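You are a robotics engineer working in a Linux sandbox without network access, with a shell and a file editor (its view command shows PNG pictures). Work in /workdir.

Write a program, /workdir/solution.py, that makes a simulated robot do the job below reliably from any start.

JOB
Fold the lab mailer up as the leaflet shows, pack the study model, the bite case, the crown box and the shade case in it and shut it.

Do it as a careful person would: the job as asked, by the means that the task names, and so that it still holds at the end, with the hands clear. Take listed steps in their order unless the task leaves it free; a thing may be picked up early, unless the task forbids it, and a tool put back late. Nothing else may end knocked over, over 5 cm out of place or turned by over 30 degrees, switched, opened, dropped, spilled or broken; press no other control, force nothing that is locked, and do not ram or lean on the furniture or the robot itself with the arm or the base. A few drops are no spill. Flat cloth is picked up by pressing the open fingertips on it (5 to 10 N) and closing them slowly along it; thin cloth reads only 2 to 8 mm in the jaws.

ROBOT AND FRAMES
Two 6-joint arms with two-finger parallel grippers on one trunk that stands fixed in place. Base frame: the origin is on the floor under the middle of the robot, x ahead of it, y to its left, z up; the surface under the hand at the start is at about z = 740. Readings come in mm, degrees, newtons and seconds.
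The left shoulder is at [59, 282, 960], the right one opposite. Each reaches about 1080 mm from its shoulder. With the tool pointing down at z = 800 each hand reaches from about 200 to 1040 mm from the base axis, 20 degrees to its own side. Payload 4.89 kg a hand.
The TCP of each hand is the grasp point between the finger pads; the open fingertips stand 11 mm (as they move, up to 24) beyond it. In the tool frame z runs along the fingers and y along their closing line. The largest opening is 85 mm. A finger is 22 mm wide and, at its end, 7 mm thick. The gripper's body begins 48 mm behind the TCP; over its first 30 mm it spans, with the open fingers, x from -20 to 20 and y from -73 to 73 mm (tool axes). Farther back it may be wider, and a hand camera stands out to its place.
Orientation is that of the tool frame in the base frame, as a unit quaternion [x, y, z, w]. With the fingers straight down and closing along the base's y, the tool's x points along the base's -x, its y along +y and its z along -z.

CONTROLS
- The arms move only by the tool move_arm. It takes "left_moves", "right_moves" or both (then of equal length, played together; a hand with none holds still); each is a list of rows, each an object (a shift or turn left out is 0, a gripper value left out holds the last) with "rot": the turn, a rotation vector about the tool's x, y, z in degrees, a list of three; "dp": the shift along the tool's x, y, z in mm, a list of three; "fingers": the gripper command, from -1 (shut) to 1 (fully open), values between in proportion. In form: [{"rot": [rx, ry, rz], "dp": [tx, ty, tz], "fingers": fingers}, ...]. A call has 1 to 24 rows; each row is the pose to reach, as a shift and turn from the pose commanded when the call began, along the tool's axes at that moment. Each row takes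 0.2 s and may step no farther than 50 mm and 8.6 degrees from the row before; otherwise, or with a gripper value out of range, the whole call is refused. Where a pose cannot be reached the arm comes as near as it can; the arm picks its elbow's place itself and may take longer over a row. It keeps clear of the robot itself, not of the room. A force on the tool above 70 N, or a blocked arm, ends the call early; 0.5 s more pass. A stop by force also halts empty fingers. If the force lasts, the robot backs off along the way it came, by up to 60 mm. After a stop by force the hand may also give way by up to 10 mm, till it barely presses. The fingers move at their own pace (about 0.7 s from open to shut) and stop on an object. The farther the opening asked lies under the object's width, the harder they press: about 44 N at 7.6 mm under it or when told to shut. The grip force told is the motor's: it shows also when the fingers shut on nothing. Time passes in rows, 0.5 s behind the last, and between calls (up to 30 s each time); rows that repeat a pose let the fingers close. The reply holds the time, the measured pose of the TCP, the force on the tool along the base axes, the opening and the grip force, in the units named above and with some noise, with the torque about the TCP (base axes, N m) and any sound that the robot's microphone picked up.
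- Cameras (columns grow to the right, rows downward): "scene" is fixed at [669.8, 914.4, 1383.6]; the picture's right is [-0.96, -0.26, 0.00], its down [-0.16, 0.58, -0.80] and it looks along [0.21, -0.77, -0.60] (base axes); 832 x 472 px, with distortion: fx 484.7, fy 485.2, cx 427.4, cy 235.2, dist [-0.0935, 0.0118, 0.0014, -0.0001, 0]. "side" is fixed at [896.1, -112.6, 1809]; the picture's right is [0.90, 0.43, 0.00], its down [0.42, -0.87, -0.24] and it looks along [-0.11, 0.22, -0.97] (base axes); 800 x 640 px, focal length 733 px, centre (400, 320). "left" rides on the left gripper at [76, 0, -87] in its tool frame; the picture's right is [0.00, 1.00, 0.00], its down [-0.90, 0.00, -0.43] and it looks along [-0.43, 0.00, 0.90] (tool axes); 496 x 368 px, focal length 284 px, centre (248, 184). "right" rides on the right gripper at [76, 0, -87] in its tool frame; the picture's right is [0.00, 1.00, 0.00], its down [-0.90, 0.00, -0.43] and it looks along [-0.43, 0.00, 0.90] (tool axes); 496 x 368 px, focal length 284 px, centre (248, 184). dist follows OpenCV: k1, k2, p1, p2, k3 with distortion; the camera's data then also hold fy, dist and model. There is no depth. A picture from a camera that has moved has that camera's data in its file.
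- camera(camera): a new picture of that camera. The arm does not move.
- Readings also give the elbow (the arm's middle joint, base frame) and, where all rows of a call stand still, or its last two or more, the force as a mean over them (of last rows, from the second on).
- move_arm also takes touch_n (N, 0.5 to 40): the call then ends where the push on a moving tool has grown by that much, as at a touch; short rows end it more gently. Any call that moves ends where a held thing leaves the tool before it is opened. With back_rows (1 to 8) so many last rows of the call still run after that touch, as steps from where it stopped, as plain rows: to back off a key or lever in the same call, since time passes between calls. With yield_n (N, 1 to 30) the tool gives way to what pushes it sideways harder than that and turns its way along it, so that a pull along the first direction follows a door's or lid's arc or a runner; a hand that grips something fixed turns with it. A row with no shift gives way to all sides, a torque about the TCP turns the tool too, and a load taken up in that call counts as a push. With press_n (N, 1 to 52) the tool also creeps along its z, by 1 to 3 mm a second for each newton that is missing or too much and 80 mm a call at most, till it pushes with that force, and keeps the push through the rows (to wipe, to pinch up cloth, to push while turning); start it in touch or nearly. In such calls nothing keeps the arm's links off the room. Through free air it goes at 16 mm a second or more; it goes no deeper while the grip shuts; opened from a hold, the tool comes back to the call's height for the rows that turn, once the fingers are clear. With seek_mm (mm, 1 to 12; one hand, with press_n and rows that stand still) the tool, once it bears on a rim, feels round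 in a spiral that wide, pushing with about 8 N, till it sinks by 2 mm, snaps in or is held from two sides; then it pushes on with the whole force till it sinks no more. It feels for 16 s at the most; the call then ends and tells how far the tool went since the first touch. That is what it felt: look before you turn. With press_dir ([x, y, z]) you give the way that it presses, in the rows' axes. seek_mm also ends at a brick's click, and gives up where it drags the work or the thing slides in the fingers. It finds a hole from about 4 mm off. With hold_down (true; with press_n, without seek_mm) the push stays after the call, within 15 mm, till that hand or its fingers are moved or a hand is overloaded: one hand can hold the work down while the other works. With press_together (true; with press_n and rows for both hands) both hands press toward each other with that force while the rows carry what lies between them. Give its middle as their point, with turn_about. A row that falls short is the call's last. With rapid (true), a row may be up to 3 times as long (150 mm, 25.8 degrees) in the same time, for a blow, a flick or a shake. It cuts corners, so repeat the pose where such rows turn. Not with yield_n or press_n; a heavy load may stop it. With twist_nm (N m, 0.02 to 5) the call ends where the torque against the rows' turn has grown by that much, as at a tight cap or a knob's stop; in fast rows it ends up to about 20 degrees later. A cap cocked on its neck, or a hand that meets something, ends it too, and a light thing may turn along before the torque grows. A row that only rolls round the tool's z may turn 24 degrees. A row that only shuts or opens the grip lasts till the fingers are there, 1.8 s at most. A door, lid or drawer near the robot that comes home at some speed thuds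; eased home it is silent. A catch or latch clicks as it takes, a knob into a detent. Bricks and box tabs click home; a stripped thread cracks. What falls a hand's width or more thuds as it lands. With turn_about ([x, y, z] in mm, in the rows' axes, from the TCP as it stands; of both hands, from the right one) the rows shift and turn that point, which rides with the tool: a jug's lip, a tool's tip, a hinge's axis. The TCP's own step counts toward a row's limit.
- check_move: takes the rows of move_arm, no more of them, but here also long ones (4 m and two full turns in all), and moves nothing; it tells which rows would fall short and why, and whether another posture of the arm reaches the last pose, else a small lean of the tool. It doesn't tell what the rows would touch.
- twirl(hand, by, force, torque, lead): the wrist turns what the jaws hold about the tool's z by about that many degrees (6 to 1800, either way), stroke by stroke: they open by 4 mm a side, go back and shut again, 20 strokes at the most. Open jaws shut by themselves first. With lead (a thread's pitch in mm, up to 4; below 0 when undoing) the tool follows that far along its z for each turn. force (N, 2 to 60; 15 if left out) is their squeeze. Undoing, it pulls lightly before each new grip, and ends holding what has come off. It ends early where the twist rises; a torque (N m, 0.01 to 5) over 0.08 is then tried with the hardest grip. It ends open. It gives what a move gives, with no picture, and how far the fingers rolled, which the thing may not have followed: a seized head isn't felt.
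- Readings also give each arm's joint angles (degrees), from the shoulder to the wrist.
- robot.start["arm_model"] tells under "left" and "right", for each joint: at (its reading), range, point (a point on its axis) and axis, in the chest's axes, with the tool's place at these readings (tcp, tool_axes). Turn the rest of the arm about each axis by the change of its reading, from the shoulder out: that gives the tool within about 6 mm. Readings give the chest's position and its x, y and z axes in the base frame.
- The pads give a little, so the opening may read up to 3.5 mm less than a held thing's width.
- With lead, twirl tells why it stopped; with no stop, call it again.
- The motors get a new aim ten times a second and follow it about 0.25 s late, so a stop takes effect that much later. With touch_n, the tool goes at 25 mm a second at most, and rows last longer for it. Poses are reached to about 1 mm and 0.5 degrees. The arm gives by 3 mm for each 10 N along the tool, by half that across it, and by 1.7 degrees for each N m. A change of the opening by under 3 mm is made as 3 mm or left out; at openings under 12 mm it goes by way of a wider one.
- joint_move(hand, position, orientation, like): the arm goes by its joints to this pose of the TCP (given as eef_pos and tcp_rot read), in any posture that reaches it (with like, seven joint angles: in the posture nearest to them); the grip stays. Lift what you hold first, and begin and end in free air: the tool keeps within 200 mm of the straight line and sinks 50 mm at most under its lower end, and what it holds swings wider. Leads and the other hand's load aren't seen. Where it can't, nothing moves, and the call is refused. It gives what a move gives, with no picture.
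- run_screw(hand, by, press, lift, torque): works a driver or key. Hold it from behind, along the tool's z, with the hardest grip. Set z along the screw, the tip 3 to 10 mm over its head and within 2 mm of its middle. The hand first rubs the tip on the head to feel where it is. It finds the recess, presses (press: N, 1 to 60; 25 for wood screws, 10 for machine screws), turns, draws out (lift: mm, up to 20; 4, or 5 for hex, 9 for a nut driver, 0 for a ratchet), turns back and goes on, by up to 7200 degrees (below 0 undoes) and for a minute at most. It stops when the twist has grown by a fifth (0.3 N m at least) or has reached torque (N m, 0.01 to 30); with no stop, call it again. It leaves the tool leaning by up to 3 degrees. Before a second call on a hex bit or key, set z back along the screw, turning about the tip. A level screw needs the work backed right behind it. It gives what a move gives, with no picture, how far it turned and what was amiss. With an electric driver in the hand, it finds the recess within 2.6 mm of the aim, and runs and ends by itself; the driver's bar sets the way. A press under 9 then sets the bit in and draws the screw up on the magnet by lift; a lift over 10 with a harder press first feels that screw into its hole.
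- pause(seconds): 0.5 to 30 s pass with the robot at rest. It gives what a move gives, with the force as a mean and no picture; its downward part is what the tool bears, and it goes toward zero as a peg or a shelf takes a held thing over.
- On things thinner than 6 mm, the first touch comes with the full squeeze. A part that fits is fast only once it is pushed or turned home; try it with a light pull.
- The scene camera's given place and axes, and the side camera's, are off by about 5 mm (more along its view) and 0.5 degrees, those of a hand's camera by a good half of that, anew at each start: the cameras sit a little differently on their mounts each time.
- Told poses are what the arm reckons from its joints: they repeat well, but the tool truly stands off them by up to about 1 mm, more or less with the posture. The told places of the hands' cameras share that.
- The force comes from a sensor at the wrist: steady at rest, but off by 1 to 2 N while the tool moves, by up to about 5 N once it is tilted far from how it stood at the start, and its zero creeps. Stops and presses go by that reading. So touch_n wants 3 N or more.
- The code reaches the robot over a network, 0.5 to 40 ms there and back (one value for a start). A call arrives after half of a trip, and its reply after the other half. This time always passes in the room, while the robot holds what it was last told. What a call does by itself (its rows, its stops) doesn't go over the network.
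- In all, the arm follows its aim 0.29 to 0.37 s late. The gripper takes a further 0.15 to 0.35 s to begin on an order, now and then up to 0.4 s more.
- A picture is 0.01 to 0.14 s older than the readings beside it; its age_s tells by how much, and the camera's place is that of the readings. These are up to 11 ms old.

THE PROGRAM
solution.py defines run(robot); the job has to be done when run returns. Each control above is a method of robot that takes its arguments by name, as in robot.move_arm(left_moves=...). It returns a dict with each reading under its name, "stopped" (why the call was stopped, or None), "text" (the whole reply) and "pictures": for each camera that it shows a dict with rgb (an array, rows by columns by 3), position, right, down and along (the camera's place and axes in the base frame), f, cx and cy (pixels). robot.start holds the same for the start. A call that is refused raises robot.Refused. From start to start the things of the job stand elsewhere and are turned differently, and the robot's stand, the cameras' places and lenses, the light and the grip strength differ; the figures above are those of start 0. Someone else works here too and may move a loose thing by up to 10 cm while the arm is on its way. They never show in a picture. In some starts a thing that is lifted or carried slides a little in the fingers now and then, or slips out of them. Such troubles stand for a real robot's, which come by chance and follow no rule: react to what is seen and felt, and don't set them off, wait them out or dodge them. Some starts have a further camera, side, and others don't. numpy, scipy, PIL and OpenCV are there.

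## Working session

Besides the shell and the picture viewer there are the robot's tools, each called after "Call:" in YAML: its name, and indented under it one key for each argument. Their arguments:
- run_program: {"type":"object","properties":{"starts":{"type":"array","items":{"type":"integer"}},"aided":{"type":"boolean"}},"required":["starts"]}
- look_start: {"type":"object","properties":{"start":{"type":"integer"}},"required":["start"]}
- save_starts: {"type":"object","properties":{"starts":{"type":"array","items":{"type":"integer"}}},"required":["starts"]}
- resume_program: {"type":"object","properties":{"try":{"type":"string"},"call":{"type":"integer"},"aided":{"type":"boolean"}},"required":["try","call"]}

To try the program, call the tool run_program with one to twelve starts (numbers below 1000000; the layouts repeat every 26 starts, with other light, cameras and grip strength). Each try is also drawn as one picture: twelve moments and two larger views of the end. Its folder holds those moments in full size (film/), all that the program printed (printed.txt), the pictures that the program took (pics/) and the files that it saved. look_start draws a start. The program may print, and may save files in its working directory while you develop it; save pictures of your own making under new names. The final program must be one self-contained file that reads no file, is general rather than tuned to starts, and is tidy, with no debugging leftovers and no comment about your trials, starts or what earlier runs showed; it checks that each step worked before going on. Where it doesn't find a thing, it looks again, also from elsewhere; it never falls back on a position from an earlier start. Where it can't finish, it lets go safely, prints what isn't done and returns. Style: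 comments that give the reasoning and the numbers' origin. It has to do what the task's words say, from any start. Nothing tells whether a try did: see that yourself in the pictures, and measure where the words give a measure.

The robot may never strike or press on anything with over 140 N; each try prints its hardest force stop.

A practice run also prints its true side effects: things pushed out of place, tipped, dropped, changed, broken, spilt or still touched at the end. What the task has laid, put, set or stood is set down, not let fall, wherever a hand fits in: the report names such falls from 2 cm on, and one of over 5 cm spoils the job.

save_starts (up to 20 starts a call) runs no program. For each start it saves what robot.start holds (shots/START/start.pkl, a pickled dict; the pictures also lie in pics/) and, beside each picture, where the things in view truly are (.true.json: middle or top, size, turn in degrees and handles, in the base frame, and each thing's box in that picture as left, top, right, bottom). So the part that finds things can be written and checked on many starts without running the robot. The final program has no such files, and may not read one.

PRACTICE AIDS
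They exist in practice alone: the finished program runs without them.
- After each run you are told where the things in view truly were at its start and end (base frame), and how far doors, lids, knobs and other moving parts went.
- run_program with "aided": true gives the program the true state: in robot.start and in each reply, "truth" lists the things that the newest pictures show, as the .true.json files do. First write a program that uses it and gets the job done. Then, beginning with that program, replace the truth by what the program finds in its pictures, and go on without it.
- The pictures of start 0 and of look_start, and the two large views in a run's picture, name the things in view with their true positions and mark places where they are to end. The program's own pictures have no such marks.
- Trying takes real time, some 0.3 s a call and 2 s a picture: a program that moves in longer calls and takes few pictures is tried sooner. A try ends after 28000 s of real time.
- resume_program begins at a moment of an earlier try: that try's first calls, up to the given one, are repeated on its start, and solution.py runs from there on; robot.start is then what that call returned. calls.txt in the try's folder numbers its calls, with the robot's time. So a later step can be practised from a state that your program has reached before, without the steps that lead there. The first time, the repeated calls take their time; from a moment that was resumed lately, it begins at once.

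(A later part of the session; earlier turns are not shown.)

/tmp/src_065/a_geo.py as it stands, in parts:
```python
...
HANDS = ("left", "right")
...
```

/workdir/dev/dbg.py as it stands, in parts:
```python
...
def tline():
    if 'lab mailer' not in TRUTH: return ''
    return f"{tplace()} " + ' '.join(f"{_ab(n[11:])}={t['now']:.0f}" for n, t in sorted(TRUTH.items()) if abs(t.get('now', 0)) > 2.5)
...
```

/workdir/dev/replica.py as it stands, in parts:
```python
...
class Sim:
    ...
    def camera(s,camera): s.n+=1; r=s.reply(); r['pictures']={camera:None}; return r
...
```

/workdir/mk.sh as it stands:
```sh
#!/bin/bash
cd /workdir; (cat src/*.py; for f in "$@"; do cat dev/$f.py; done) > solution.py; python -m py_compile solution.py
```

```bash
cd /workdir && cat dev/dbg.py; cat dev/sheet.py; python dev/sheet.py 065_start183 /tmp/s183.png 137 140 141 159 162 163 194 197 198 219 2>&1 | tail -2; sed -n 95,135p runs/065_start183/calls.txt | tr '\n' ';'
```

```text
# ---------------- development wrapper
import pickle, sys, traceback
np.set_printoptions(precision=1, suppress=True, linewidth=200)
TRUTH, LOG, NCALL, JOB, OUT, PICS = {}, [], [0], [], [], []
def _ab(n): return ''.join(w[0] for w in n.split()).upper() if ' ' in n else n
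def tplace(n='lab mailer'):
    m = TRUTH.get(n)
    return None if m is None else np.array([*m['centre'][:2], m['yaw']], float)
def tline():
    if 'lab mailer' not in TRUTH: return ''
    return f"{tplace()} " + ' '.join(f"{_ab(n[11:])}={t['now']:.0f}" for n, t in sorted(TRUTH.items()) if abs(t.get('now', 0)) > 2.5)
class Spy:
    def __init__(s, robot): s.r = robot; s.Refused = robot.Refused; s.start = robot.start; s.take(robot.start); s.out = open('trace.txt', 'w'); OUT.append(s.out)
    def take(s, rep):
        t = rep.get('truth') or []
        for x in (t.get('things', t) if isinstance(t, dict) else t): TRUTH[x['name']] = x
    def __getattr__(s, name):
        def call(**k):
            NCALL[0] += 1; before = {n: tplace(n) for n in [*THINGS, 'lab mailer', 'yellow job tray']}
            rep = getattr(s.r, name)(**k); s.take(rep)
            f = sys._getframe(1)
            while f.f_code.co_name in ('play', 'go', 'feel', 'press', 'wait', 'picture', 'look', 'spy_picture'): f = f.f_back
            extra = [l[:160] for l in rep.get('text', '').split('\n') if l and not re.match(r'(time|left|right|chest|stop|truth|taken)', l) or 'out of reach' in l]
            if rep.get('stopped') and 'as much as' not in rep['stopped']: extra.append(rep['stopped'][:130])
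            if extra: note(f'* [{NCALL[0]}] {f.f_code.co_name}:{f.f_lineno}', extra)
            if 'left_force' in rep:
                print(f"[{NCALL[0]}] t={rep['time']:.0f} {f.f_code.co_name}:{f.f_lineno}", 'touch' if rep.get('stopped') else '', tline(), '| F', np.array(rep['left_force']), np.array(rep['right_force']), 'w', rep['left_grip_width'], rep['right_grip_width'], rep['right_grasp_force'],
                      *[f"{_ab(n)}{np.array(TRUTH[n]['centre'])}/{TRUTH[n].get('tilt')}" for n in THINGS if before[n] is not None and abs(before[n] - tplace(n)).max() > .9], 'tcp', np.array(rep['right_eef_pos']), file=s.out, flush=True)
            s.t = rep.get('time', 0)
            return rep
        return call
def spy_picture(self, hand):
    shot = self.robot.camera(camera=hand)["pictures"][hand]; f = sys._getframe(1)
    while f.f_code.co_name in ('look', '<listcomp>'): f = f.f_back
    LOG.append(dict(tag=f.f_code.co_name, name=f.f_locals.get('name') or (f.f_locals.get('seen') or {}).get('name'), worked=list(f.f_locals.get('worked', ())), n=NCALL[0], hand=hand, shot={**shot, 'rgb': cv2.imencode('.png', shot['rgb'])[1]}, tool=self.measured(hand), w=self.width(hand), truth=dict(TRUTH), box=dict(JOB[0].box)))
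    PICS[:] = PICS[-1:] + [Picture(shot, self.cameras[hand], self.measured(hand), self.width(hand))]
    return PICS[-1]
Rig.picture = spy_picture
_init, _survey, _find, _run, _study, _confirm, _slid = Job.__init__, Job.survey, Job.find, run, Job.study_table, Job.confirm, has_slid
def note(*a): print(*a, file=OUT[0], flush=True)
def init(s, robot): _init(s, robot); JOB.append(s)
def survey(s, worked=(), hand='left', perhaps=None):
    n = len(LOG); _survey(s, worked, hand, perhaps); p = PICS[-1]; t = tplace()
    note(f"* [{NCALL[0]}] survey x{len(LOG) - n} q={score(CardView, [p], s.box):.2f}", place_of(s.box), 'err', '' if t is None else wrap(place_of(s.box) - t),
          ' '.join(f"{_ab(k)}={s.box[k]:.0f}/{TRUTH.get('lab mailer ' + k, {}).get('now', -1):.0f}" for k in worked))
    return p
def find(s, name, first, upset=False):
    n = len(LOG); seen = _find(s, name, first, upset); t = tplace(name); F = ThingView.frame(seen)
    note(f"* [{NCALL[0]}] find x{len(LOG) - n} {name}", place_of(seen), seen['z'], 'box', apply(np.linalg.inv(lying(place_of(s.box))), (seen['x'], seen['y'], TABLE))[:2], seen['thing'].size, 'rp', np.array([seen['roll'], seen['pitch']]), 'err', *([] if t is None else [apply(F, (0, 0, seen['thing'].size[2] / 2)) - TRUTH[name]['centre'], round(wrap(seen['yaw'] - t[2], THINGS[name].period)), 'tilt', TRUTH[name]['tilt']]))
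    return seen
def study(s):
    _study(s); note('* table', place_of(s.box), tplace(), 'edge', s.edge, 'tray', s.tray, *[c.error for c in s.rig.cameras.values()])
def confirm(s, seen=None):
    try: _confirm(s, seen)
    finally: note(f"* [{NCALL[0]}] confirm {sys._getframe(1).f_code.co_name} q={score(ThingView, PICS[-1:], seen, 4) if seen else score(CardView, PICS[-2:], s.box, 4):.2f}")
Job.__init__, Job.survey, Job.find, Job.study_table, Job.confirm = init, survey, find, study, confirm
def run(robot):
    try: _run(Spy(robot))
    except Exception: traceback.print_exc(file=sys.stdout)
    finally:
        j = JOB[0]; note('* end', tline())
        pickle.dump(dict(log=LOG, cams={h: (c.error, c.white) for h, c in j.rig.cameras.items()}, edge=j.edge, tray=j.tray), open('log.pkl', 'wb'))
import sys, cv2, numpy as np, glob
d, out = sys.argv[1], sys.argv[2]
ims = []
for n in sys.argv[3:]:
    f = glob.glob(f'/workdir/runs/{d}/pics/{int(n):03d}_*.png')[0]
    im = cv2.imread(f); cv2.putText(im, f.split('/')[-1][:-4], (4, 16), 0, .55, (0, 0, 255), 2); ims.append(im)
while len(ims) % 3: ims.append(ims[0] * 0)
cv2.imwrite(out, np.vstack([np.hstack(ims[i:i + 3]) for i in range(0, len(ims), 3)]))
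95 191.4 s camera;96 192.9 s move_arm;97 194.4 s move_arm;98 197.5 s move_arm;99 203.9 s move_arm;100 206.4 s pause;101 209.2 s move_arm;102 211.2 s move_arm;103 216.7 s move_arm;104 219.2 s pause;105 222.0 s move_arm;106 223.8 s move_arm;107 225.8 s move_arm;108 227.8 s move_arm;109 230.3 s move_arm;110 230.3 s camera;111 234.1 s move_arm;112 237.0 s move_arm;113 237.0 s camera;114 237.1 s camera;115 238.6 s move_arm;116 240.0 s move_arm;117 243.1 s move_arm;118 248.6 s move_arm;119 251.1 s pause;120 254.7 s move_arm;121 256.9 s move_arm;122 262.3 s move_arm;123 264.8 s pause;124 267.5 s move_arm;125 269.3 s move_arm;126 271.2 s move_arm;127 273.5 s move_arm;128 275.9 s move_arm;129 275.9 s camera;130 279.8 s move_arm;131 282.1 s move_arm;132 282.1 s camera;133 282.1 s camera;134 283.6 s move_arm;135 285.0 s move_arm;
```

View /tmp/s183.png

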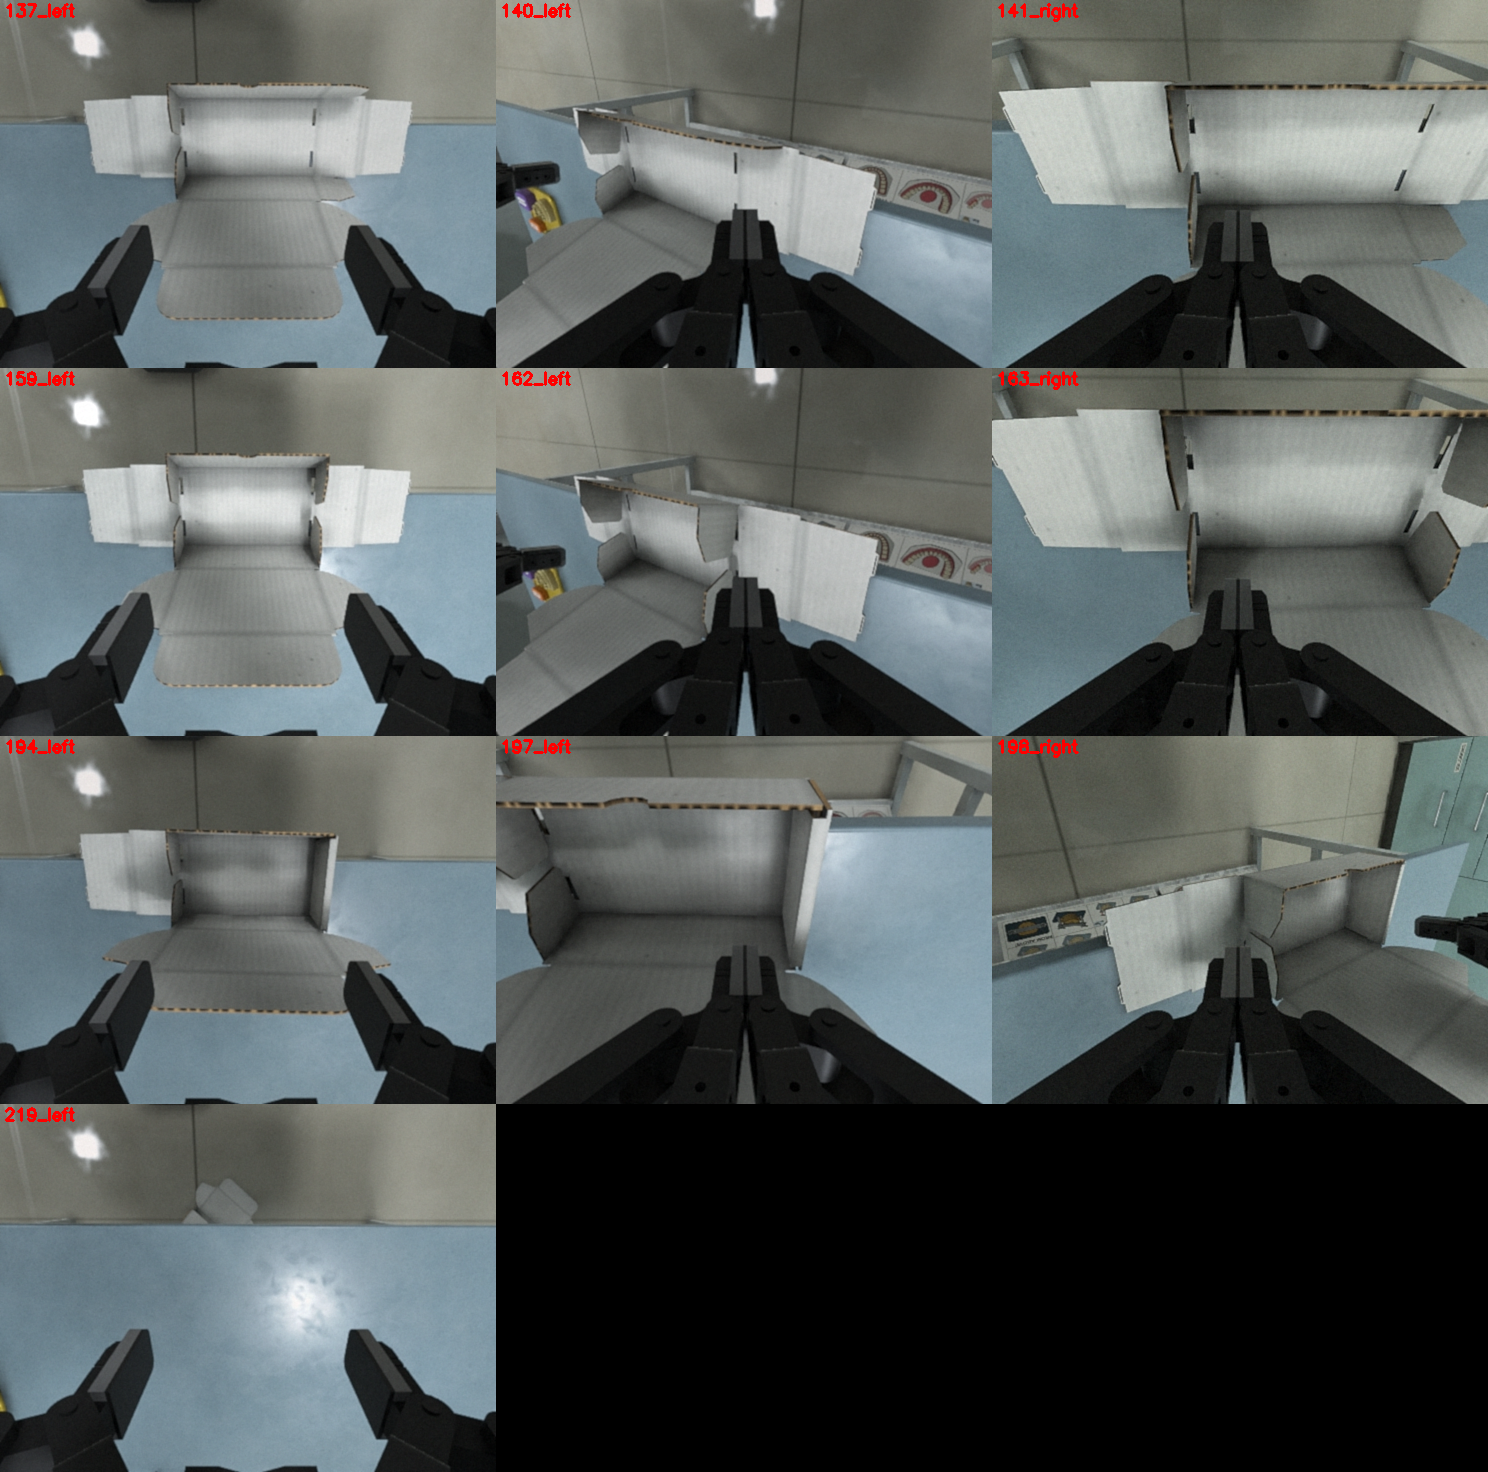

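```bash
cd /workdir && ./mk.sh dbg && ls dev && cat dev/cl.py && cat dev/r6.py
```

```text
cl.py
crutch.py
dbg.py
e1.py
e2.py
e3.py
e4.py
e5.py
e6.py
e7.py
e8.py
e9.py
f1.py
f1_ok.py
f2.py
f2_ok.py
f3.py
final_048.txt
final_054.txt
final_059.txt
final_065.txt
flt.sh
h.py
kin.py
lib.py
lm.py
mv.py
o2.py
o3.py
ortho.py
p1.py
p2.py
r1.py
r2.py
r3.py
r4.py
r5.py
r6.py
replica.py
sheet.py
sub.py
sum.sh
t0.py
t1.py
t2.py
t3.py
t4.py
t5.py
t6.py
t7.py
t8.py
t9.py
tp.py
tr.sh
v1.py
v2.py
v3.py
v4.py
v5.py
v6.py
v7.py
v8.py
vl.py
vt.py
x1.py
x2.py
x3.py
x4.py
x5.py
x6.py
x7.py

import json, glob as _glob
def clean_pic(path, cams, w=85):
    j = json.load(open(path[:-4] + '.json')); hand = path[:-4].split('_')[-1]
    C = pose(j['position'], np.stack([j['right'], j['down'], j['along']], 1))
    M = pose((76, 0, -87), np.stack([(0, 1, 0), unit((-.9, 0, -.43)), unit((-.43, 0, .9))], 1))
    return Picture({**j, 'rgb': cv2.imread(path)[..., ::-1]}, cams[hand], C @ np.linalg.inv(M), w)
def clean_files(d): return [f for f in sorted(_glob.glob(f'/workdir/runs/{d}/pics/*.png')) if '/000_' not in f and f[-7:-4] in ('eft', 'ght')]
def clean_calib(d, cams):
    ps = [clean_pic(f, cams) for f in clean_files(d)[:6]]
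    box = fit(CardView, ps, search_card(ps[:2], FLAT), dict(x=30, y=30, yaw=10), (12, 10, 8, 5, 3, 2, 2), calibrate=True)
    learn_white(ps, box)
    return find_edge(ps), find_tray(ps)
MADE = {**FLAT, 'back wall': 90, 'front wall': 90, 'tuck flap': 52, **{f'{s} {n}': a for s in HANDS for n, a in (('outer wall', 90), ('wall top', 91), ('inner wall', 88), ('front ear', 90), ('back ear', 90), ('lid wing', 101))}}

OPEN = {**MADE, 'tuck flap': 0, 'left lid wing': 0, 'right lid wing': 0}
_play = Rig.play
DROP = [None]
def play(self, paths, **o):
    # test only: opens the fingers after a set number of carried mm
    if self.carrying and DROP[0] is not None and 'right' in paths:
        p = self.aim['right'][:3, 3]
        for i, (T, w) in enumerate(paths['right']):
            q = apply(np.linalg.inv(lying(place_of(JOB[0].box))), T[:3, 3])
            kind, v = DROP[0]
            if kind == 'd': DROP[0] = (kind, v - np.linalg.norm(T[:3, 3] - p)); p = T[:3, 3]
            if (kind == 'd' and DROP[0][1] < 0) or (kind == 'x' and q[0] < v):
                DROP[0] = None; self.carrying = False
                _play(self, {'right': paths['right'][:i + 1] + [(T, w + 14)] * 4})
                raise Trouble(f'TEST drop at {q}')
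    return _play(self, paths, **o)
Rig.play = play
_pick = pick
def pick(rig, confirm, seen):
    r = _pick(rig, confirm, seen)
    DROP[0] = DROPS[seen['name']].pop(0) if DROPS.get(seen['name']) else None
    return r
def run(robot):
    job = Job(Spy(robot)); rig = job.rig
    try:
        job.edge, job.tray = clean_calib(RUN, rig.cameras)
        job.box = {**OPEN, 'x': job.edge + 92, 'y': 175, 'yaw': -90}
        job.let_go(); job.survey(hand='right')
        for name in DROPS:
            if FIRST_UPSET and name == list(DROPS)[0]:
                f = job.find; job.find = lambda n, p, upset=False: (job.__dict__.pop('find'), f(n, p, True))[1]
            job.pack(name)
        job.fold_flaps(); job.shut(); job.clear()
    except Exception: traceback.print_exc(file=sys.stdout)
    finally:
        j = job; pickle.dump(dict(log=LOG, cams={h: (c.error, c.white) for h, c in j.rig.cameras.items()}, edge=j.edge, tray=j.tray), open('log.pkl', 'wb'))
```

Call:
run_program:
  starts: [183]
  aided: true

```text
start 183: the program ran to its end; ended at 767 s after 382 calls; force stops 0; side effects: none; picture: runs/066_start183/film.png
truly, at the start (base frame, mm): lab mailer middle [751.0, 136.0, 741.0], turned -122.0 degrees; study model middle [799.0, -198.0, 759.0], turned -90.0 degrees; lab mailer inside top [754.0, 134.0, 743.0], turned -122.0 degrees; bite case middle [798.0, -284.0, 758.0], turned -90.0 degrees; crown box middle [878.0, -196.0, 756.0], turned -90.0 degrees; shade case middle [874.0, -284.0, 755.0], turned -90.0 degrees; lab mailer right front ear middle [614.0, 81.0, 741.0], turned to -0.0 degrees (shut 90.0, open 0.0); lab mailer front wall middle [677.0, 183.0, 741.0], turned to 0.0 degrees (shut 90.0, open 0.0); lab mailer right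 outer wall middle [682.0, 27.0, 741.0], turned to -0.0 degrees (shut 90.0, open 0.0); lab mailer right wall top middle [664.0, -1.0, 741.0], turned to 0.0 degrees (shut 90.0, open 0.0); lab mailer right inner wall middle [646.0, -29.0, 741.0], turned to 0.0 degrees (shut 90.0, open 0.0); yellow job tray middle [832.0, -240.0, 745.0], turned -90.0 degrees; lab mailer left front ear middle [742.0, 284.0, 741.0], turned to -0.0 degrees (shut 90.0, open 0.0); lab mailer right back ear middle [759.0, -11.0, 741.0], turned to 0.0 degrees (shut 90.0, open 0.0); lab mailer back wall middle [824.0, 90.0, 741.0], turned to -0.0 degrees (shut 90.0, open 0.0); lab mailer left outer wall middle [820.0, 245.0, 741.0], turned to -0.0 degrees (shut 90.0, open 0.0)
truly, at the end (base frame, mm): lab mailer middle [667.0, 175.0, 741.0], turned -90.0 degrees; study model middle [689.0, 210.0, 756.0], turned -92.0 degrees; lab mailer inside top [671.0, 175.0, 743.0], turned -90.0 degrees; bite case middle [691.0, 137.0, 755.0], turned -89.0 degrees; crown box middle [646.0, 137.0, 753.0], turned -91.0 degrees; shade case middle [641.0, 207.0, 752.0], turned -90.0 degrees; lab mailer right wall top middle [667.0, 80.0, 803.0], turned to 85.5 degrees (shut 90.0, open 0.0); lab mailer left wall top middle [667.0, 270.0, 803.0], turned to 84.1 degrees (shut 90.0, open 0.0); lab mailer right front ear middle [635.0, 80.0, 771.0], turned to 89.5 degrees (shut 90.0, open 0.0); lab mailer left front ear middle [636.0, 270.0, 771.0], turned to 89.5 degrees (shut 90.0, open 0.0); lab mailer right outer wall middle [667.0, 76.0, 772.0], turned to 89.6 degrees (shut 90.0, open 0.0); lab mailer left outer wall middle [667.0, 273.0, 772.0], turned to 89.6 degrees (shut 90.0, open 0.0); lab mailer right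 inner wall middle [667.0, 83.0, 773.0], turned to 93.8 degrees (shut 90.0, open 0.0); lab mailer right lid wing middle [668.0, 93.0, 778.0], turned to 103.3 degrees (shut 90.0, open 0.0); lab mailer left inner wall middle [667.0, 266.0, 773.0], turned to 95.2 degrees (shut 90.0, open 0.0); lab mailer left lid wing middle [668.0, 258.0, 778.0], turned to 99.3 degrees (shut 90.0, open 0.0)
truly, parts that move: lab mailer right front ear turns from 90 (shut) to 0 (open) degrees: -0 at the start, -10.5 to 159.8 on the way, 89.5 at the end; lab mailer front wall turns from 90 (shut) to 0 (open) degrees: 0 at the start, -1 to 139.9 on the way, 89.2 at the end; lab mailer right outer wall turns from 90 (shut) to 0 (open) degrees: -0 at the start, -0 to 90.5 on the way, 89.6 at the end; lab mailer right wall top turns from 90 (shut) to 0 (open) degrees: 0 at the start, 0 to 99.2 on the way, 85.5 at the end; lab mailer right inner wall turns from 90 (shut) to 0 (open) degrees: 0 at the start, 0 to 107.7 on the way, 93.8 at the end; lab mailer left front ear turns from 90 (shut) to 0 (open) degrees: -0 at the start, -10.5 to 162.6 on the way, 89.5 at the end; lab mailer right back ear turns from 90 (shut) to 0 (open) degrees: 0 at the start, -5.5 to 162.9 on the way, 89.5 at the end; lab mailer back wall turns from 90 (shut) to 0 (open) degrees: -0 at the start, -0.1 to 142.3 on the way, 91.2 at the end
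Looking again: the study model may have been moved.
The mailer is folded, packed and shut.
```

```bash
cd /workdir && grep -n 'roll_side\|hold_base' runs/066_start183/trace.txt | cut -c1-260 | tail -42
cat > dev/peek.py <<'EOF'

def run(robot):
    s = Spy(robot)
    print(tline()); print(robot.start.get('stopped'))
    for h in HANDS: print(h, *[robot.start[f'{h}_{k}'] for k in ('eef_pos', 'force', 'moment', 'grip_width', 'grasp_force')])
    for c in ('left', 'right', 'side'):
        s.camera(camera=c)
    print(tline(), TRUTH['lab mailer'])
EOF
./mk.sh dbg peek
```

```text
119:[131] t=279 roll_side:1088  [589. 261. -90.] BW=74 FW=77 LBE=92 LFE=92 RBE=92 RFE=91 | F [ 1.4 -1.4 -0.9] [-0.2  0.2  0. ] w 0.0 0.0 23.8 tcp [582.8 199.8 873.3]
120:* [133] confirm roll_side q=0.96
121:[134] t=281 hold_base:963  [589. 261. -90.] BW=74 FW=77 LBE=92 LFE=92 RBE=92 RFE=91 | F [ 0.8 -1.  -0.8] [ 0.3 -0.1  0.7] w 0.0 0.0 23.6 tcp [601.4 220.  772.2]
122:[135] t=282 hold_base:964  [589. 261. -90.] BW=74 FW=77 LBE=92 LFE=92 RBE=92 RFE=91 | F [ 0.7 -0.9 -0.9] [-6.1 -7.6 31.3] w 0.0 0.0 20.3 tcp [601.2 219.9 767.5]
129:[142] t=311 roll_side:1101  [590. 261. -90.] BW=84 FW=84 LBE=92 LFE=92 RBE=92 RFE=91 | F [ 1.7 -2.5 -1.1] [-5.6 -7.9 35.3] w 0.0 0.0 20.2 tcp [601.6 220.4 767.5]
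130:[143] t=314 roll_side:1102  [590. 261. -90.] BW=84 FW=84 LBE=92 LFE=92 RBE=92 RFE=91 | F [ 1.6 -1.9 -1.8] [-5.2 -6.4 34.7] w 0.0 0.0 20.0 tcp [601.7 220.4 767.5]
131:[144] t=319 roll_side:1103  [590. 261. -90.] BW=84 FW=84 LBE=92 LFE=92 LIW=6 LOW=89 LWT=7 RBE=92 RFE=91 | F [ 2.2 -1.4 -2.6] [-5.3 -6.7 34.8] w 0.0 0.0 20.1 tcp [601.7 220.5 767.5]
132:[145] t=321 roll_side:1106  [590. 261. -90.] BW=84 FW=84 LBE=92 LFE=92 LIW=4 LOW=88 LWT=5 RBE=92 RFE=91 | F [ 1.6 -1.9 -1.9] [-5.1 -6.9 34.5] w 52.8 0.0 20.2 tcp [601.8 220.5 767.5]
133:[146] t=324 roll_side:1107  [590. 261. -90.] BW=84 FW=84 LBE=98 LFE=97 LIW=13 LOW=91 LWT=45 RBE=92 RFE=91 | F [ 2.  -0.1  0.6] [-5.1 -6.6 34.9] w 52.8 0.0 19.9 tcp [601.8 220.6 767.5]
134:[147] t=326 roll_side:1108  [590. 261. -90.] BW=84 FW=84 LBE=96 LFE=96 LIW=21 LOW=91 LWT=88 RBE=92 RFE=91 | F [-0.9 -0.8  1.9] [-4.9 -5.7 34.5] w 52.8 0.0 19.8 tcp [601.8 220.6 767.5]
135:* [148] roll_side:1109 ['stopped in row 5 (left hand): the held thing left the tool; the commanded pose is now the measured one']
136:[148] t=328 roll_side:1109 touch [590. 261. -90.] BW=84 FW=84 LBE=95 LFE=95 LIW=50 LOW=91 LWT=90 RBE=92 RFE=91 | F [-0.9  0.6  1.5] [-4.6 -6.  34.4] w 35.1 0.0 19.8 tcp [601.8 220.6 767.5]
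137:[149] t=330 roll_side:1109  [590. 261. -90.] BW=84 FW=84 LBE=92 LFE=92 LIW=49 LOW=90 LWT=91 RBE=92 RFE=91 | F [1.7 0.6 2.4] [-4.5 -6.1 34.6] w 36.8 0.0 20.0 tcp [601.9 220.6 767.5]
138:[150] t=332 roll_side:1110  [591. 261. -91.] BW=85 FW=85 LBE=93 LFE=93 LIW=65 LOW=91 LWT=94 RBE=92 RFE=91 | F [-7.1  1.6 11.7] [-3.  -5.9 34.1] w 27.6 0.0 20.5 tcp [602.4 220.5 767.6]
139:[151] t=340 roll_side:1115  [592. 261. -91.] BW=84 FW=84 LBE=90 LFE=90 LIW=110 LOW=90 LWT=70 RBE=92 RFE=91 | F [-3.2  1.7 -0.4] [-2.8 -5.8 34.3] w 9.7 0.0 19.9 tcp [602.7 220.7 767.6]
140:[152] t=341 roll_side:1116  [592. 261. -91.] BW=84 FW=84 LBE=90 LFE=90 LIW=103 LOW=90 LWT=77 RBE=92 RFE=91 | F [-5.4  0.9 18.5] [-1.6 -5.  34.1] w 9.7 0.0 19.9 tcp [602.7 220.7 767.6]
141:* [153] roll_side:1117 ['heard: click, click']
142:[153] t=342 roll_side:1117  [592. 261. -91.] BW=88 FW=88 LBE=90 LFE=90 LIW=96 LOW=90 LWT=84 RBE=92 RFE=91 | F [-3.6  0.5 32.4] [-1.2 -4.2 33.5] w 9.7 0.0 20.3 tcp [602.6 220.7 767.6]
143:[154] t=344 roll_side:1118  [592. 261. -91.] BW=88 FW=88 LBE=90 LFE=90 LIW=95 LOW=90 LWT=85 RBE=92 RFE=91 | F [-2.1  1.3  9.7] [-2.1 -5.1 34. ] w 9.7 0.0 20.3 tcp [602.7 220.7 767.6]
144:[155] t=346 roll_side:1123  [592. 262. -91.] BW=88 FW=88 LBE=90 LFE=90 LIW=95 LOW=90 LWT=84 RBE=92 RFE=91 | F [-0.1 -0.9  0.3] [-2.6 -5.3 34.7] w 60.1 0.0 19.9 tcp [602.7 220.8 767.6]
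145:[156] t=347 roll_side:1124  [592. 262. -91.] BW=88 FW=88 LBE=90 LFE=90 LIW=95 LOW=90 LWT=84 RBE=92 RFE=91 | F [-0.3 -0.5 -0.5] [-2.5 -5.3 34.3] w 60.1 0.0 20.2 tcp [602.7 220.8 767.6]
152:[163] t=361 roll_side:1088  [591. 261. -91.] BW=88 FW=88 LBE=90 LFE=90 LIW=95 LOW=90 LWT=84 RBE=92 RFE=91 | F [ 0.  -0.6  0. ] [ 1.  -0.7  1.3] w 0.0 0.0 24.5 tcp [526.   58.6 890.2]
153:* [165] confirm roll_side q=0.93
154:[166] t=363 hold_base:963  [591. 261. -91.] BW=88 FW=88 LBE=90 LFE=90 LIW=95 LOW=90 LWT=84 RBE=92 RFE=91 | F [ 0.  -0.6  0.3] [ 1.1 -0.6  1.4] w 0.0 0.0 23.9 tcp [525.9  58.7 890.3]
155:[167] t=364 hold_base:964  [591. 261. -91.] BW=88 FW=88 LBE=90 LFE=90 LIW=95 LOW=90 LWT=84 RBE=92 RFE=91 | F [-5.4 -1.8 33.9] [ 1.  -0.5  1.2] w 0.0 0.0 24.3 tcp [525.3  58.6 890.8]
156:[168] t=366 roll_side:1101  [591. 261. -91.] BW=88 FW=88 LBE=90 LFE=90 LIW=95 LOW=90 LWT=84 RBE=92 RFE=91 | F [-6.4 -1.9 36.3] [0.9 0.  2.2] w 0.0 0.0 23.9 tcp [536.1  -2.1 744.7]
157:[169] t=369 roll_side:1102  [591. 261. -91.] BW=88 FW=88 LBE=90 LFE=90 LIW=95 LOW=90 LWT=84 RBE=92 RFE=91 | F [-6.2 -2.  36.4] [ 1.1 -0.5  1.9] w 0.0 0.0 24.1 tcp [536.4  32.2 719.9]
158:[170] t=373 roll_side:1103  [591. 261. -91.] BW=88 FW=88 LBE=90 LFE=90 LIW=95 LOW=90 LWT=84 RBE=92 RFE=91 RIW=6 RWT=7 | F [-5.7 -2.6 36.2] [ 1.3 -1.1  2. ] w 0.0 0.0 24.1 tcp [585.3 144.8 858.3]
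159:[171] t=376 roll_side:1106  [591. 261. -91.] BW=88 FW=88 LBE=90 LFE=90 LIW=95 LOW=90 LWT=84 RBE=92 RFE=91 RIW=4 ROW=87 RWT=5 | F [-6.  -1.7 36.5] [ 1.1 -0.3  2.2] w 0.0 52.4 0.4 tcp [589.8 131.8 832.9]
160:[172] t=379 roll_side:1107  [591. 261. -91.] BW=88 FW=88 LBE=90 LFE=90 LIW=95 LOW=90 LWT=84 RBE=92 RFE=91 RIW=13 ROW=90 RWT=45 | F [-5.3 -2.3 36. ] [ 0.3 -2.1  3.3] w 0.0 52.4 0.0 tcp [588.2 167.1 826.5]
161:[173] t=382 roll_side:1108  [591. 261. -91.] BW=88 FW=88 LBE=90 LFE=90 LIW=95 LOW=90 LWT=84 RBE=92 RFE=91 RIW=11 ROW=90 RWT=98 | F [-5.3 -2.2 35.7] [-0.7 -0.1  1.6] w 0.0 52.4 0.2 tcp [585.1 186.9 808.8]
162:* [174] roll_side:1109 ['stopped in row 5 (right hand): the held thing left the tool; the commanded pose is now the measured one']
163:[174] t=383 roll_side:1109 touch [591. 261. -91.] BW=88 FW=88 LBE=90 LFE=90 LIW=95 LOW=90 LWT=84 RBE=92 RFE=91 RIW=39 ROW=90 RWT=99 | F [-5.6 -2.  36.5] [-0.1  0.4  3.1] w 0.0 36.4 1.0 tcp [585.6 179.4 793.8]
164:[175] t=385 roll_side:1109  [591. 261. -91.] BW=88 FW=88 LBE=90 LFE=90 LIW=95 LOW=90 LWT=84 RBE=91 RFE=90 RIW=40 ROW=90 RWT=99 | F [-5.6 -1.8 36.5] [1.1 0.6 2.3] w 0.0 36.8 0.7 tcp [585.  178.6 793.3]
165:[176] t=387 roll_side:1110  [592. 261. -90.] BW=88 FW=88 LBE=90 LFE=90 LIW=95 LOW=90 LWT=84 RBE=90 RFE=90 RIW=59 ROW=90 RWT=99 | F [-3.2 -1.1 35.3] [-3.  -2.1  6.1] w 0.0 28.4 2.4 tcp [614.  174.4 780.4]
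166:[177] t=395 roll_side:1115  [593. 261. -90.] BW=88 FW=88 LBE=90 LFE=90 LIW=95 LOW=90 LWT=84 RBE=90 RFE=90 RIW=108 ROW=90 RWT=72 | F [-3.2 -1.3 35.3] [-2.8  0.2 -1.3] w 0.0 9.7 14.2 tcp [614.3 165.7 783.4]
167:[178] t=396 roll_side:1116  [593. 261. -90.] BW=88 FW=88 LBE=90 LFE=90 LIW=95 LOW=90 LWT=84 RBE=90 RFE=90 RIW=107 ROW=90 RWT=73 | F [-2.4 -1.1 34.6] [-2.6 -1.9 14.1] w 0.0 9.7 14.8 tcp [614.2 165.7 783. ]
168:* [179] roll_side:1117 ['heard: click, click']
169:[179] t=397 roll_side:1117  [593. 261. -90.] BW=88 FW=88 LBE=90 LFE=90 LIW=95 LOW=90 LWT=84 RBE=90 RFE=90 RIW=95 ROW=90 RWT=85 | F [-1.7 -0.8 34. ] [-4.1 -4.5 32.8] w 0.0 9.7 14.8 tcp [614.5 165.8 774. ]
170:[180] t=398 roll_side:1118  [593. 261. -90.] BW=89 FW=88 LBE=90 LFE=90 LIW=95 LOW=90 LWT=84 RBE=90 RFE=90 RIW=95 ROW=90 RWT=86 | F [-2.6 -1.  34.6] [-2.9 -1.2 12.1] w 0.0 9.7 14.6 tcp [614.9 165.7 773.9]
171:[181] t=401 roll_side:1123  [593. 261. -90.] BW=89 FW=88 LBE=90 LFE=90 LIW=95 LOW=90 LWT=84 RBE=90 RFE=90 RIW=94 ROW=90 RWT=86 | F [-3.  -1.3 35.2] [-0.2  0.4  0. ] w 0.0 60.1 0.0 tcp [614.8 165.8 774.1]
172:[182] t=402 roll_side:1124  [593. 261. -90.] BW=89 FW=88 LBE=90 LFE=90 LIW=95 LOW=90 LWT=84 RBE=90 RFE=90 RIW=94 ROW=90 RWT=86 | F [-3.3 -1.6 34.8] [-0.3  0.4  0.7] w 0.0 60.1 0.1 tcp [617.3 166.3 837.4]
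```

Call:
resume_program:
  try: "065_start183"
  call: 174
  aided: true

```text
start 183: the program ran to its end; ended at 381 s after 3 calls; force stops 0; side effects: lab mailer is still touched; lab mailer right inner is still touched; picture: runs/067_start183/film.png
truly, at the start (base frame, mm): lab mailer middle [751.0, 136.0, 741.0], turned -122.0 degrees; study model middle [799.0, -198.0, 759.0], turned -90.0 degrees; lab mailer inside top [754.0, 134.0, 743.0], turned -122.0 degrees; bite case middle [798.0, -284.0, 758.0], turned -90.0 degrees; crown box middle [878.0, -196.0, 756.0], turned -90.0 degrees; shade case middle [874.0, -284.0, 755.0], turned -90.0 degrees; lab mailer right front ear middle [614.0, 81.0, 741.0], turned to -0.0 degrees (shut 90.0, open 0.0); lab mailer front wall middle [677.0, 183.0, 741.0], turned to 0.0 degrees (shut 90.0, open 0.0); lab mailer right outer wall middle [682.0, 27.0, 741.0], turned to -0.0 degrees (shut 90.0, open 0.0); lab mailer right wall top middle [664.0, -1.0, 741.0], turned to 0.0 degrees (shut 90.0, open 0.0); lab mailer right inner wall middle [646.0, -29.0, 741.0], turned to 0.0 degrees (shut 90.0, open 0.0); yellow job tray middle [832.0, -240.0, 745.0], turned -90.0 degrees; lab mailer left front ear middle [742.0, 284.0, 741.0], turned to -0.0 degrees (shut 90.0, open 0.0); lab mailer right back ear middle [759.0, -11.0, 741.0], turned to 0.0 degrees (shut 90.0, open 0.0); lab mailer back wall middle [824.0, 90.0, 741.0], turned to -0.0 degrees (shut 90.0, open 0.0); lab mailer left outer wall middle [820.0, 245.0, 741.0], turned to -0.0 degrees (shut 90.0, open 0.0)
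truly, at the end (base frame, mm): lab mailer middle [593.0, 261.0, 741.0], turned -91.0 degrees; study model middle [799.0, -198.0, 759.0], turned -90.0 degrees; lab mailer inside top [597.0, 261.0, 743.0], turned -91.0 degrees; bite case middle [798.0, -284.0, 758.0], turned -90.0 degrees; crown box middle [878.0, -196.0, 756.0], turned -90.0 degrees; shade case middle [874.0, -284.0, 755.0], turned -90.0 degrees; lab mailer right wall top middle [591.0, 167.0, 802.0], turned to 98.8 degrees (shut 90.0, open 0.0); lab mailer right inner wall middle [591.0, 189.0, 779.0], turned to 40.6 degrees (shut 90.0, open 0.0); lab mailer right outer wall middle [591.0, 163.0, 772.0], turned to 90.2 degrees (shut 90.0, open 0.0); lab mailer right front ear middle [558.0, 167.0, 772.0], turned to 89.9 degrees (shut 90.0, open 0.0); lab mailer left inner wall middle [595.0, 353.0, 773.0], turned to 93.8 degrees (shut 90.0, open 0.0); lab mailer back wall middle [650.0, 260.0, 772.0], turned to 87.9 degrees (shut 90.0, open 0.0); lab mailer left outer wall middle [595.0, 360.0, 772.0], turned to 89.5 degrees (shut 90.0, open 0.0); lab mailer left wall top middle [595.0, 357.0, 803.0], turned to 85.5 degrees (shut 90.0, open 0.0); lab mailer front wall middle [535.0, 262.0, 772.0], turned to 87.9 degrees (shut 90.0, open 0.0); lab mailer right lid wing middle [650.0, 151.0, 858.0], turned to 0.0 degrees (shut 90.0, open 0.0)
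truly, parts that move: lab mailer right front ear turns from 90 (shut) to 0 (open) degrees: -0 at the start, -10.7 to 159.1 on the way, 89.9 at the end; lab mailer front wall turns from 90 (shut) to 0 (open) degrees: 0 at the start, -1.2 to 140 on the way, 87.9 at the end; lab mailer right outer wall turns from 90 (shut) to 0 (open) degrees: -0 at the start, -0 to 90.5 on the way, 90.2 at the end; lab mailer right wall top turns from 90 (shut) to 0 (open) degrees: 0 at the start, 0 to 98.9 on the way, 98.8 at the end; lab mailer right inner wall turns from 90 (shut) to 0 (open) degrees: 0 at the start, 0 to 40.6 on the way, 40.6 at the end; lab mailer left front ear turns from 90 (shut) to 0 (open) degrees: -0 at the start, -10.7 to 160.7 on the way, 89.5 at the end; lab mailer right back ear turns from 90 (shut) to 0 (open) degrees: 0 at the start, -5.4 to 163.3 on the way, 92.1 at the end; lab mailer back wall turns from 90 (shut) to 0 (open) degrees: -0 at the start, -0.2 to 142.2 on the way, 87.9 at the end
[593. 261. -91.] BW=88 LBE=90 LIW=94 LOW=90 LWT=86 RBE=92 RFE=90 RIW=41 ROW=90 RWT=99
None
left [604.7, 296.7, 768.2] [-6.4, -0.8, 36.4] [-0.01, 0.31, 0.01] 0.0 20.0
right [587.0, 179.2, 793.2] [-1.3, 0.8, 1.6] [0.1, 0.0, 0.02] 36.4 0.5
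[593. 261. -91.] BW=88 LBE=90 LIW=94 LOW=90 LWT=86 RBE=92 RFE=90 RIW=41 ROW=90 RWT=99 {'name': 'lab mailer', 'centre': [593.0, 261.0, 741.0], 'size': [196.0, 113.0, 3.0], 'yaw': -91.0, 'tilt': 0, 'foot_top_z': [740.0, 743.0]}
```

Call:
resume_program:
  try: "065_start183"
  call: 175
  aided: true

```text
start 183: the program ran to its end; ended at 383 s after 3 calls; force stops 1, the hardest at 70 N; side effects: lab mailer is still touched; lab mailer right side is still touched; lab mailer right inner is still touched; picture: runs/068_start183/film.png
truly, at the start (base frame, mm): lab mailer middle [751.0, 136.0, 741.0], turned -122.0 degrees; study model middle [799.0, -198.0, 759.0], turned -90.0 degrees; lab mailer inside top [754.0, 134.0, 743.0], turned -122.0 degrees; bite case middle [798.0, -284.0, 758.0], turned -90.0 degrees; crown box middle [878.0, -196.0, 756.0], turned -90.0 degrees; shade case middle [874.0, -284.0, 755.0], turned -90.0 degrees; lab mailer right front ear middle [614.0, 81.0, 741.0], turned to -0.0 degrees (shut 90.0, open 0.0); lab mailer front wall middle [677.0, 183.0, 741.0], turned to 0.0 degrees (shut 90.0, open 0.0); lab mailer right outer wall middle [682.0, 27.0, 741.0], turned to -0.0 degrees (shut 90.0, open 0.0); lab mailer right wall top middle [664.0, -1.0, 741.0], turned to 0.0 degrees (shut 90.0, open 0.0); lab mailer right inner wall middle [646.0, -29.0, 741.0], turned to 0.0 degrees (shut 90.0, open 0.0); yellow job tray middle [832.0, -240.0, 745.0], turned -90.0 degrees; lab mailer left front ear middle [742.0, 284.0, 741.0], turned to -0.0 degrees (shut 90.0, open 0.0); lab mailer right back ear middle [759.0, -11.0, 741.0], turned to 0.0 degrees (shut 90.0, open 0.0); lab mailer back wall middle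 [824.0, 90.0, 741.0], turned to -0.0 degrees (shut 90.0, open 0.0); lab mailer left outer wall middle [820.0, 245.0, 741.0], turned to -0.0 degrees (shut 90.0, open 0.0)
truly, at the end (base frame, mm): lab mailer middle [591.0, 262.0, 742.0], turned -92.0 degrees; study model middle [799.0, -198.0, 759.0], turned -90.0 degrees; lab mailer inside top [595.0, 262.0, 743.0], turned -92.0 degrees; bite case middle [798.0, -284.0, 758.0], turned -90.0 degrees; crown box middle [878.0, -196.0, 756.0], turned -90.0 degrees; shade case middle [874.0, -284.0, 755.0], turned -90.0 degrees; lab mailer right inner wall middle [588.0, 186.0, 775.0], turned to 52.2 degrees (shut 90.0, open 0.0); lab mailer right wall top middle [588.0, 168.0, 802.0], turned to 98.8 degrees (shut 90.0, open 0.0); lab mailer right outer wall middle [588.0, 164.0, 773.0], turned to 90.1 degrees (shut 90.0, open 0.0); lab mailer right front ear middle [555.0, 169.0, 772.0], turned to 89.7 degrees (shut 90.0, open 0.0); lab mailer left inner wall middle [595.0, 354.0, 773.0], turned to 93.8 degrees (shut 90.0, open 0.0); lab mailer back wall middle [649.0, 260.0, 772.0], turned to 88.0 degrees (shut 90.0, open 0.0); lab mailer left outer wall middle [595.0, 361.0, 772.0], turned to 89.5 degrees (shut 90.0, open 0.0); lab mailer left wall top middle [595.0, 358.0, 803.0], turned to 85.5 degrees (shut 90.0, open 0.0); lab mailer front wall middle [534.0, 265.0, 772.0], turned to 87.9 degrees (shut 90.0, open 0.0); lab mailer right lid wing middle [647.0, 151.0, 858.0], turned to 0.0 degrees (shut 90.0, open 0.0)
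truly, parts that move: lab mailer right front ear turns from 90 (shut) to 0 (open) degrees: -0 at the start, -0 to 89.9 on the way, 89.7 at the end; lab mailer front wall turns from 90 (shut) to 0 (open) degrees: 0 at the start, 0 to 87.9 on the way, 87.9 at the end; lab mailer right outer wall turns from 90 (shut) to 0 (open) degrees: -0 at the start, -0 to 90.2 on the way, 90.1 at the end; lab mailer right wall top turns from 90 (shut) to 0 (open) degrees: 0 at the start, 0 to 98.8 on the way, 98.8 at the end; lab mailer right inner wall turns from 90 (shut) to 0 (open) degrees: 0 at the start, 0 to 52.2 on the way, 52.2 at the end; lab mailer left front ear turns from 90 (shut) to 0 (open) degrees: -0 at the start, -0 to -0 on the way, -0 at the end; lab mailer right back ear turns from 90 (shut) to 0 (open) degrees: 0 at the start, 0 to 0 on the way, 0 at the end; lab mailer back wall turns from 90 (shut) to 0 (open) degrees: -0 at the start, -0 to 88 on the way, 88 at the end
[592. 262. -92.] BW=88 FW=88 LIW=94 LOW=90 LWT=86 RFE=90 RIW=52 ROW=90 RWT=99
stopped in row 5 (left hand): the force on the tool passed its limit at 70 N (the readings are from after the stop); the commanded pose is now the measured one
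left [604.9, 297.1, 769.2] [-1.7, 0.0, 3.5] [0.14, 0.06, 0.03] 0.0 22.4
right [597.4, 177.1, 787.4] [0.9, -2.1, 0.5] [0.0, 0.0, -0.1] 31.2 2.7
[591. 262. -92.] BW=88 FW=88 LIW=94 LOW=90 LWT=86 RFE=90 RIW=52 ROW=90 RWT=99 {'name': 'lab mailer', 'centre': [591.0, 262.0, 742.0], 'size': [196.0, 113.0, 3.0], 'yaw': -92.0, 'tilt': 0, 'foot_top_z': [740.0, 743.0]}
```

View /workdir/runs/068_start183/film.png

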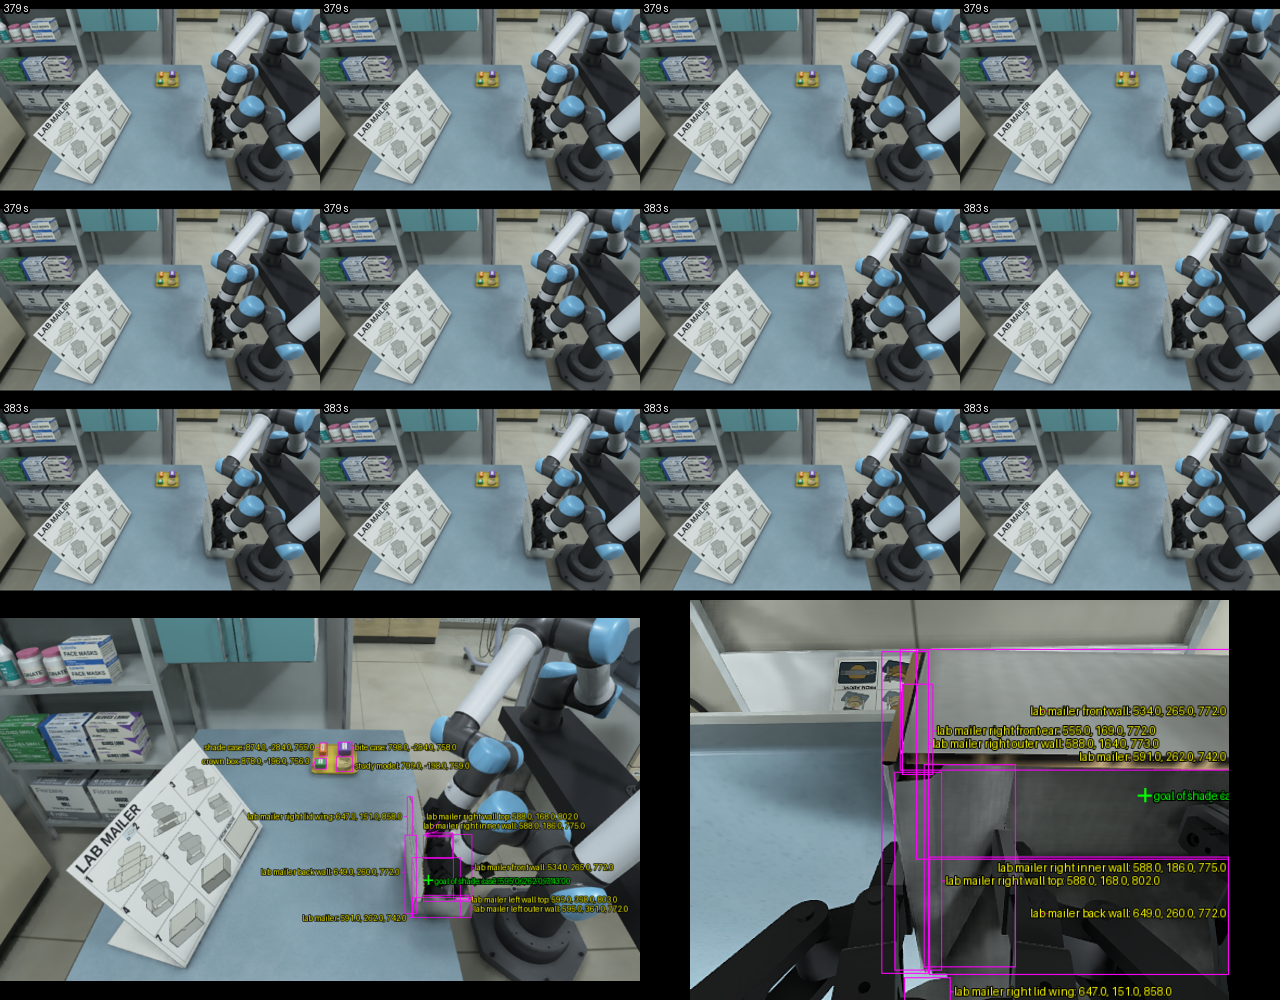

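```bash
cd /workdir && ls runs/067_start183/pics runs/068_start183/pics; python - <<'EOF'
import cv2, glob, numpy as np
rows=[]
for d in ('067','068'):
    fs = sorted(glob.glob(f'/workdir/runs/{d}_start183/pics/*.png'))[-3:]
    ims=[]
    for f in fs:
        im=cv2.imread(f)
        if 'side' in f:
            im=im[0:368,0:800]
        ims.append(im)
    rows.append(np.hstack(ims))
cv2.imwrite('/tmp/s183b.png', np.vstack(rows))
EOF
grep -h 'roll_side:11[01]' runs/0[4-6]*/trace.txt | grep -v '^\*' | awk '{print}' | grep -E 'RIW=(4|5|6|7)[0-9] ' | cut -c1-220 | head -30
```

```text
runs/067_start183/pics:
212_left.json
212_left.png
213_right.json
213_right.png
214_side.json
214_side.png

runs/068_start183/pics:
214_left.json
214_left.png
215_right.json
215_right.png
216_side.json
216_side.png
[175] t=385 roll_side:1109  [591. 261. -91.] BW=88 FW=88 LBE=90 LFE=90 LIW=95 LOW=90 LWT=84 RBE=91 RFE=90 RIW=40 ROW=90 RWT=99 | F [-5.6 -1.8 36.5] [1.1 0.6 2.3] w 0.0 36.8 0.7 tcp [585.  178.6 793.3]
[176] t=387 roll_side:1110  [592. 261. -90.] BW=88 FW=88 LBE=90 LFE=90 LIW=95 LOW=90 LWT=84 RBE=90 RFE=90 RIW=59 ROW=90 RWT=99 | F [-3.2 -1.1 35.3] [-3.  -2.1  6.1] w 0.0 28.4 2.4 tcp [614.  174.4 780.4]
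```

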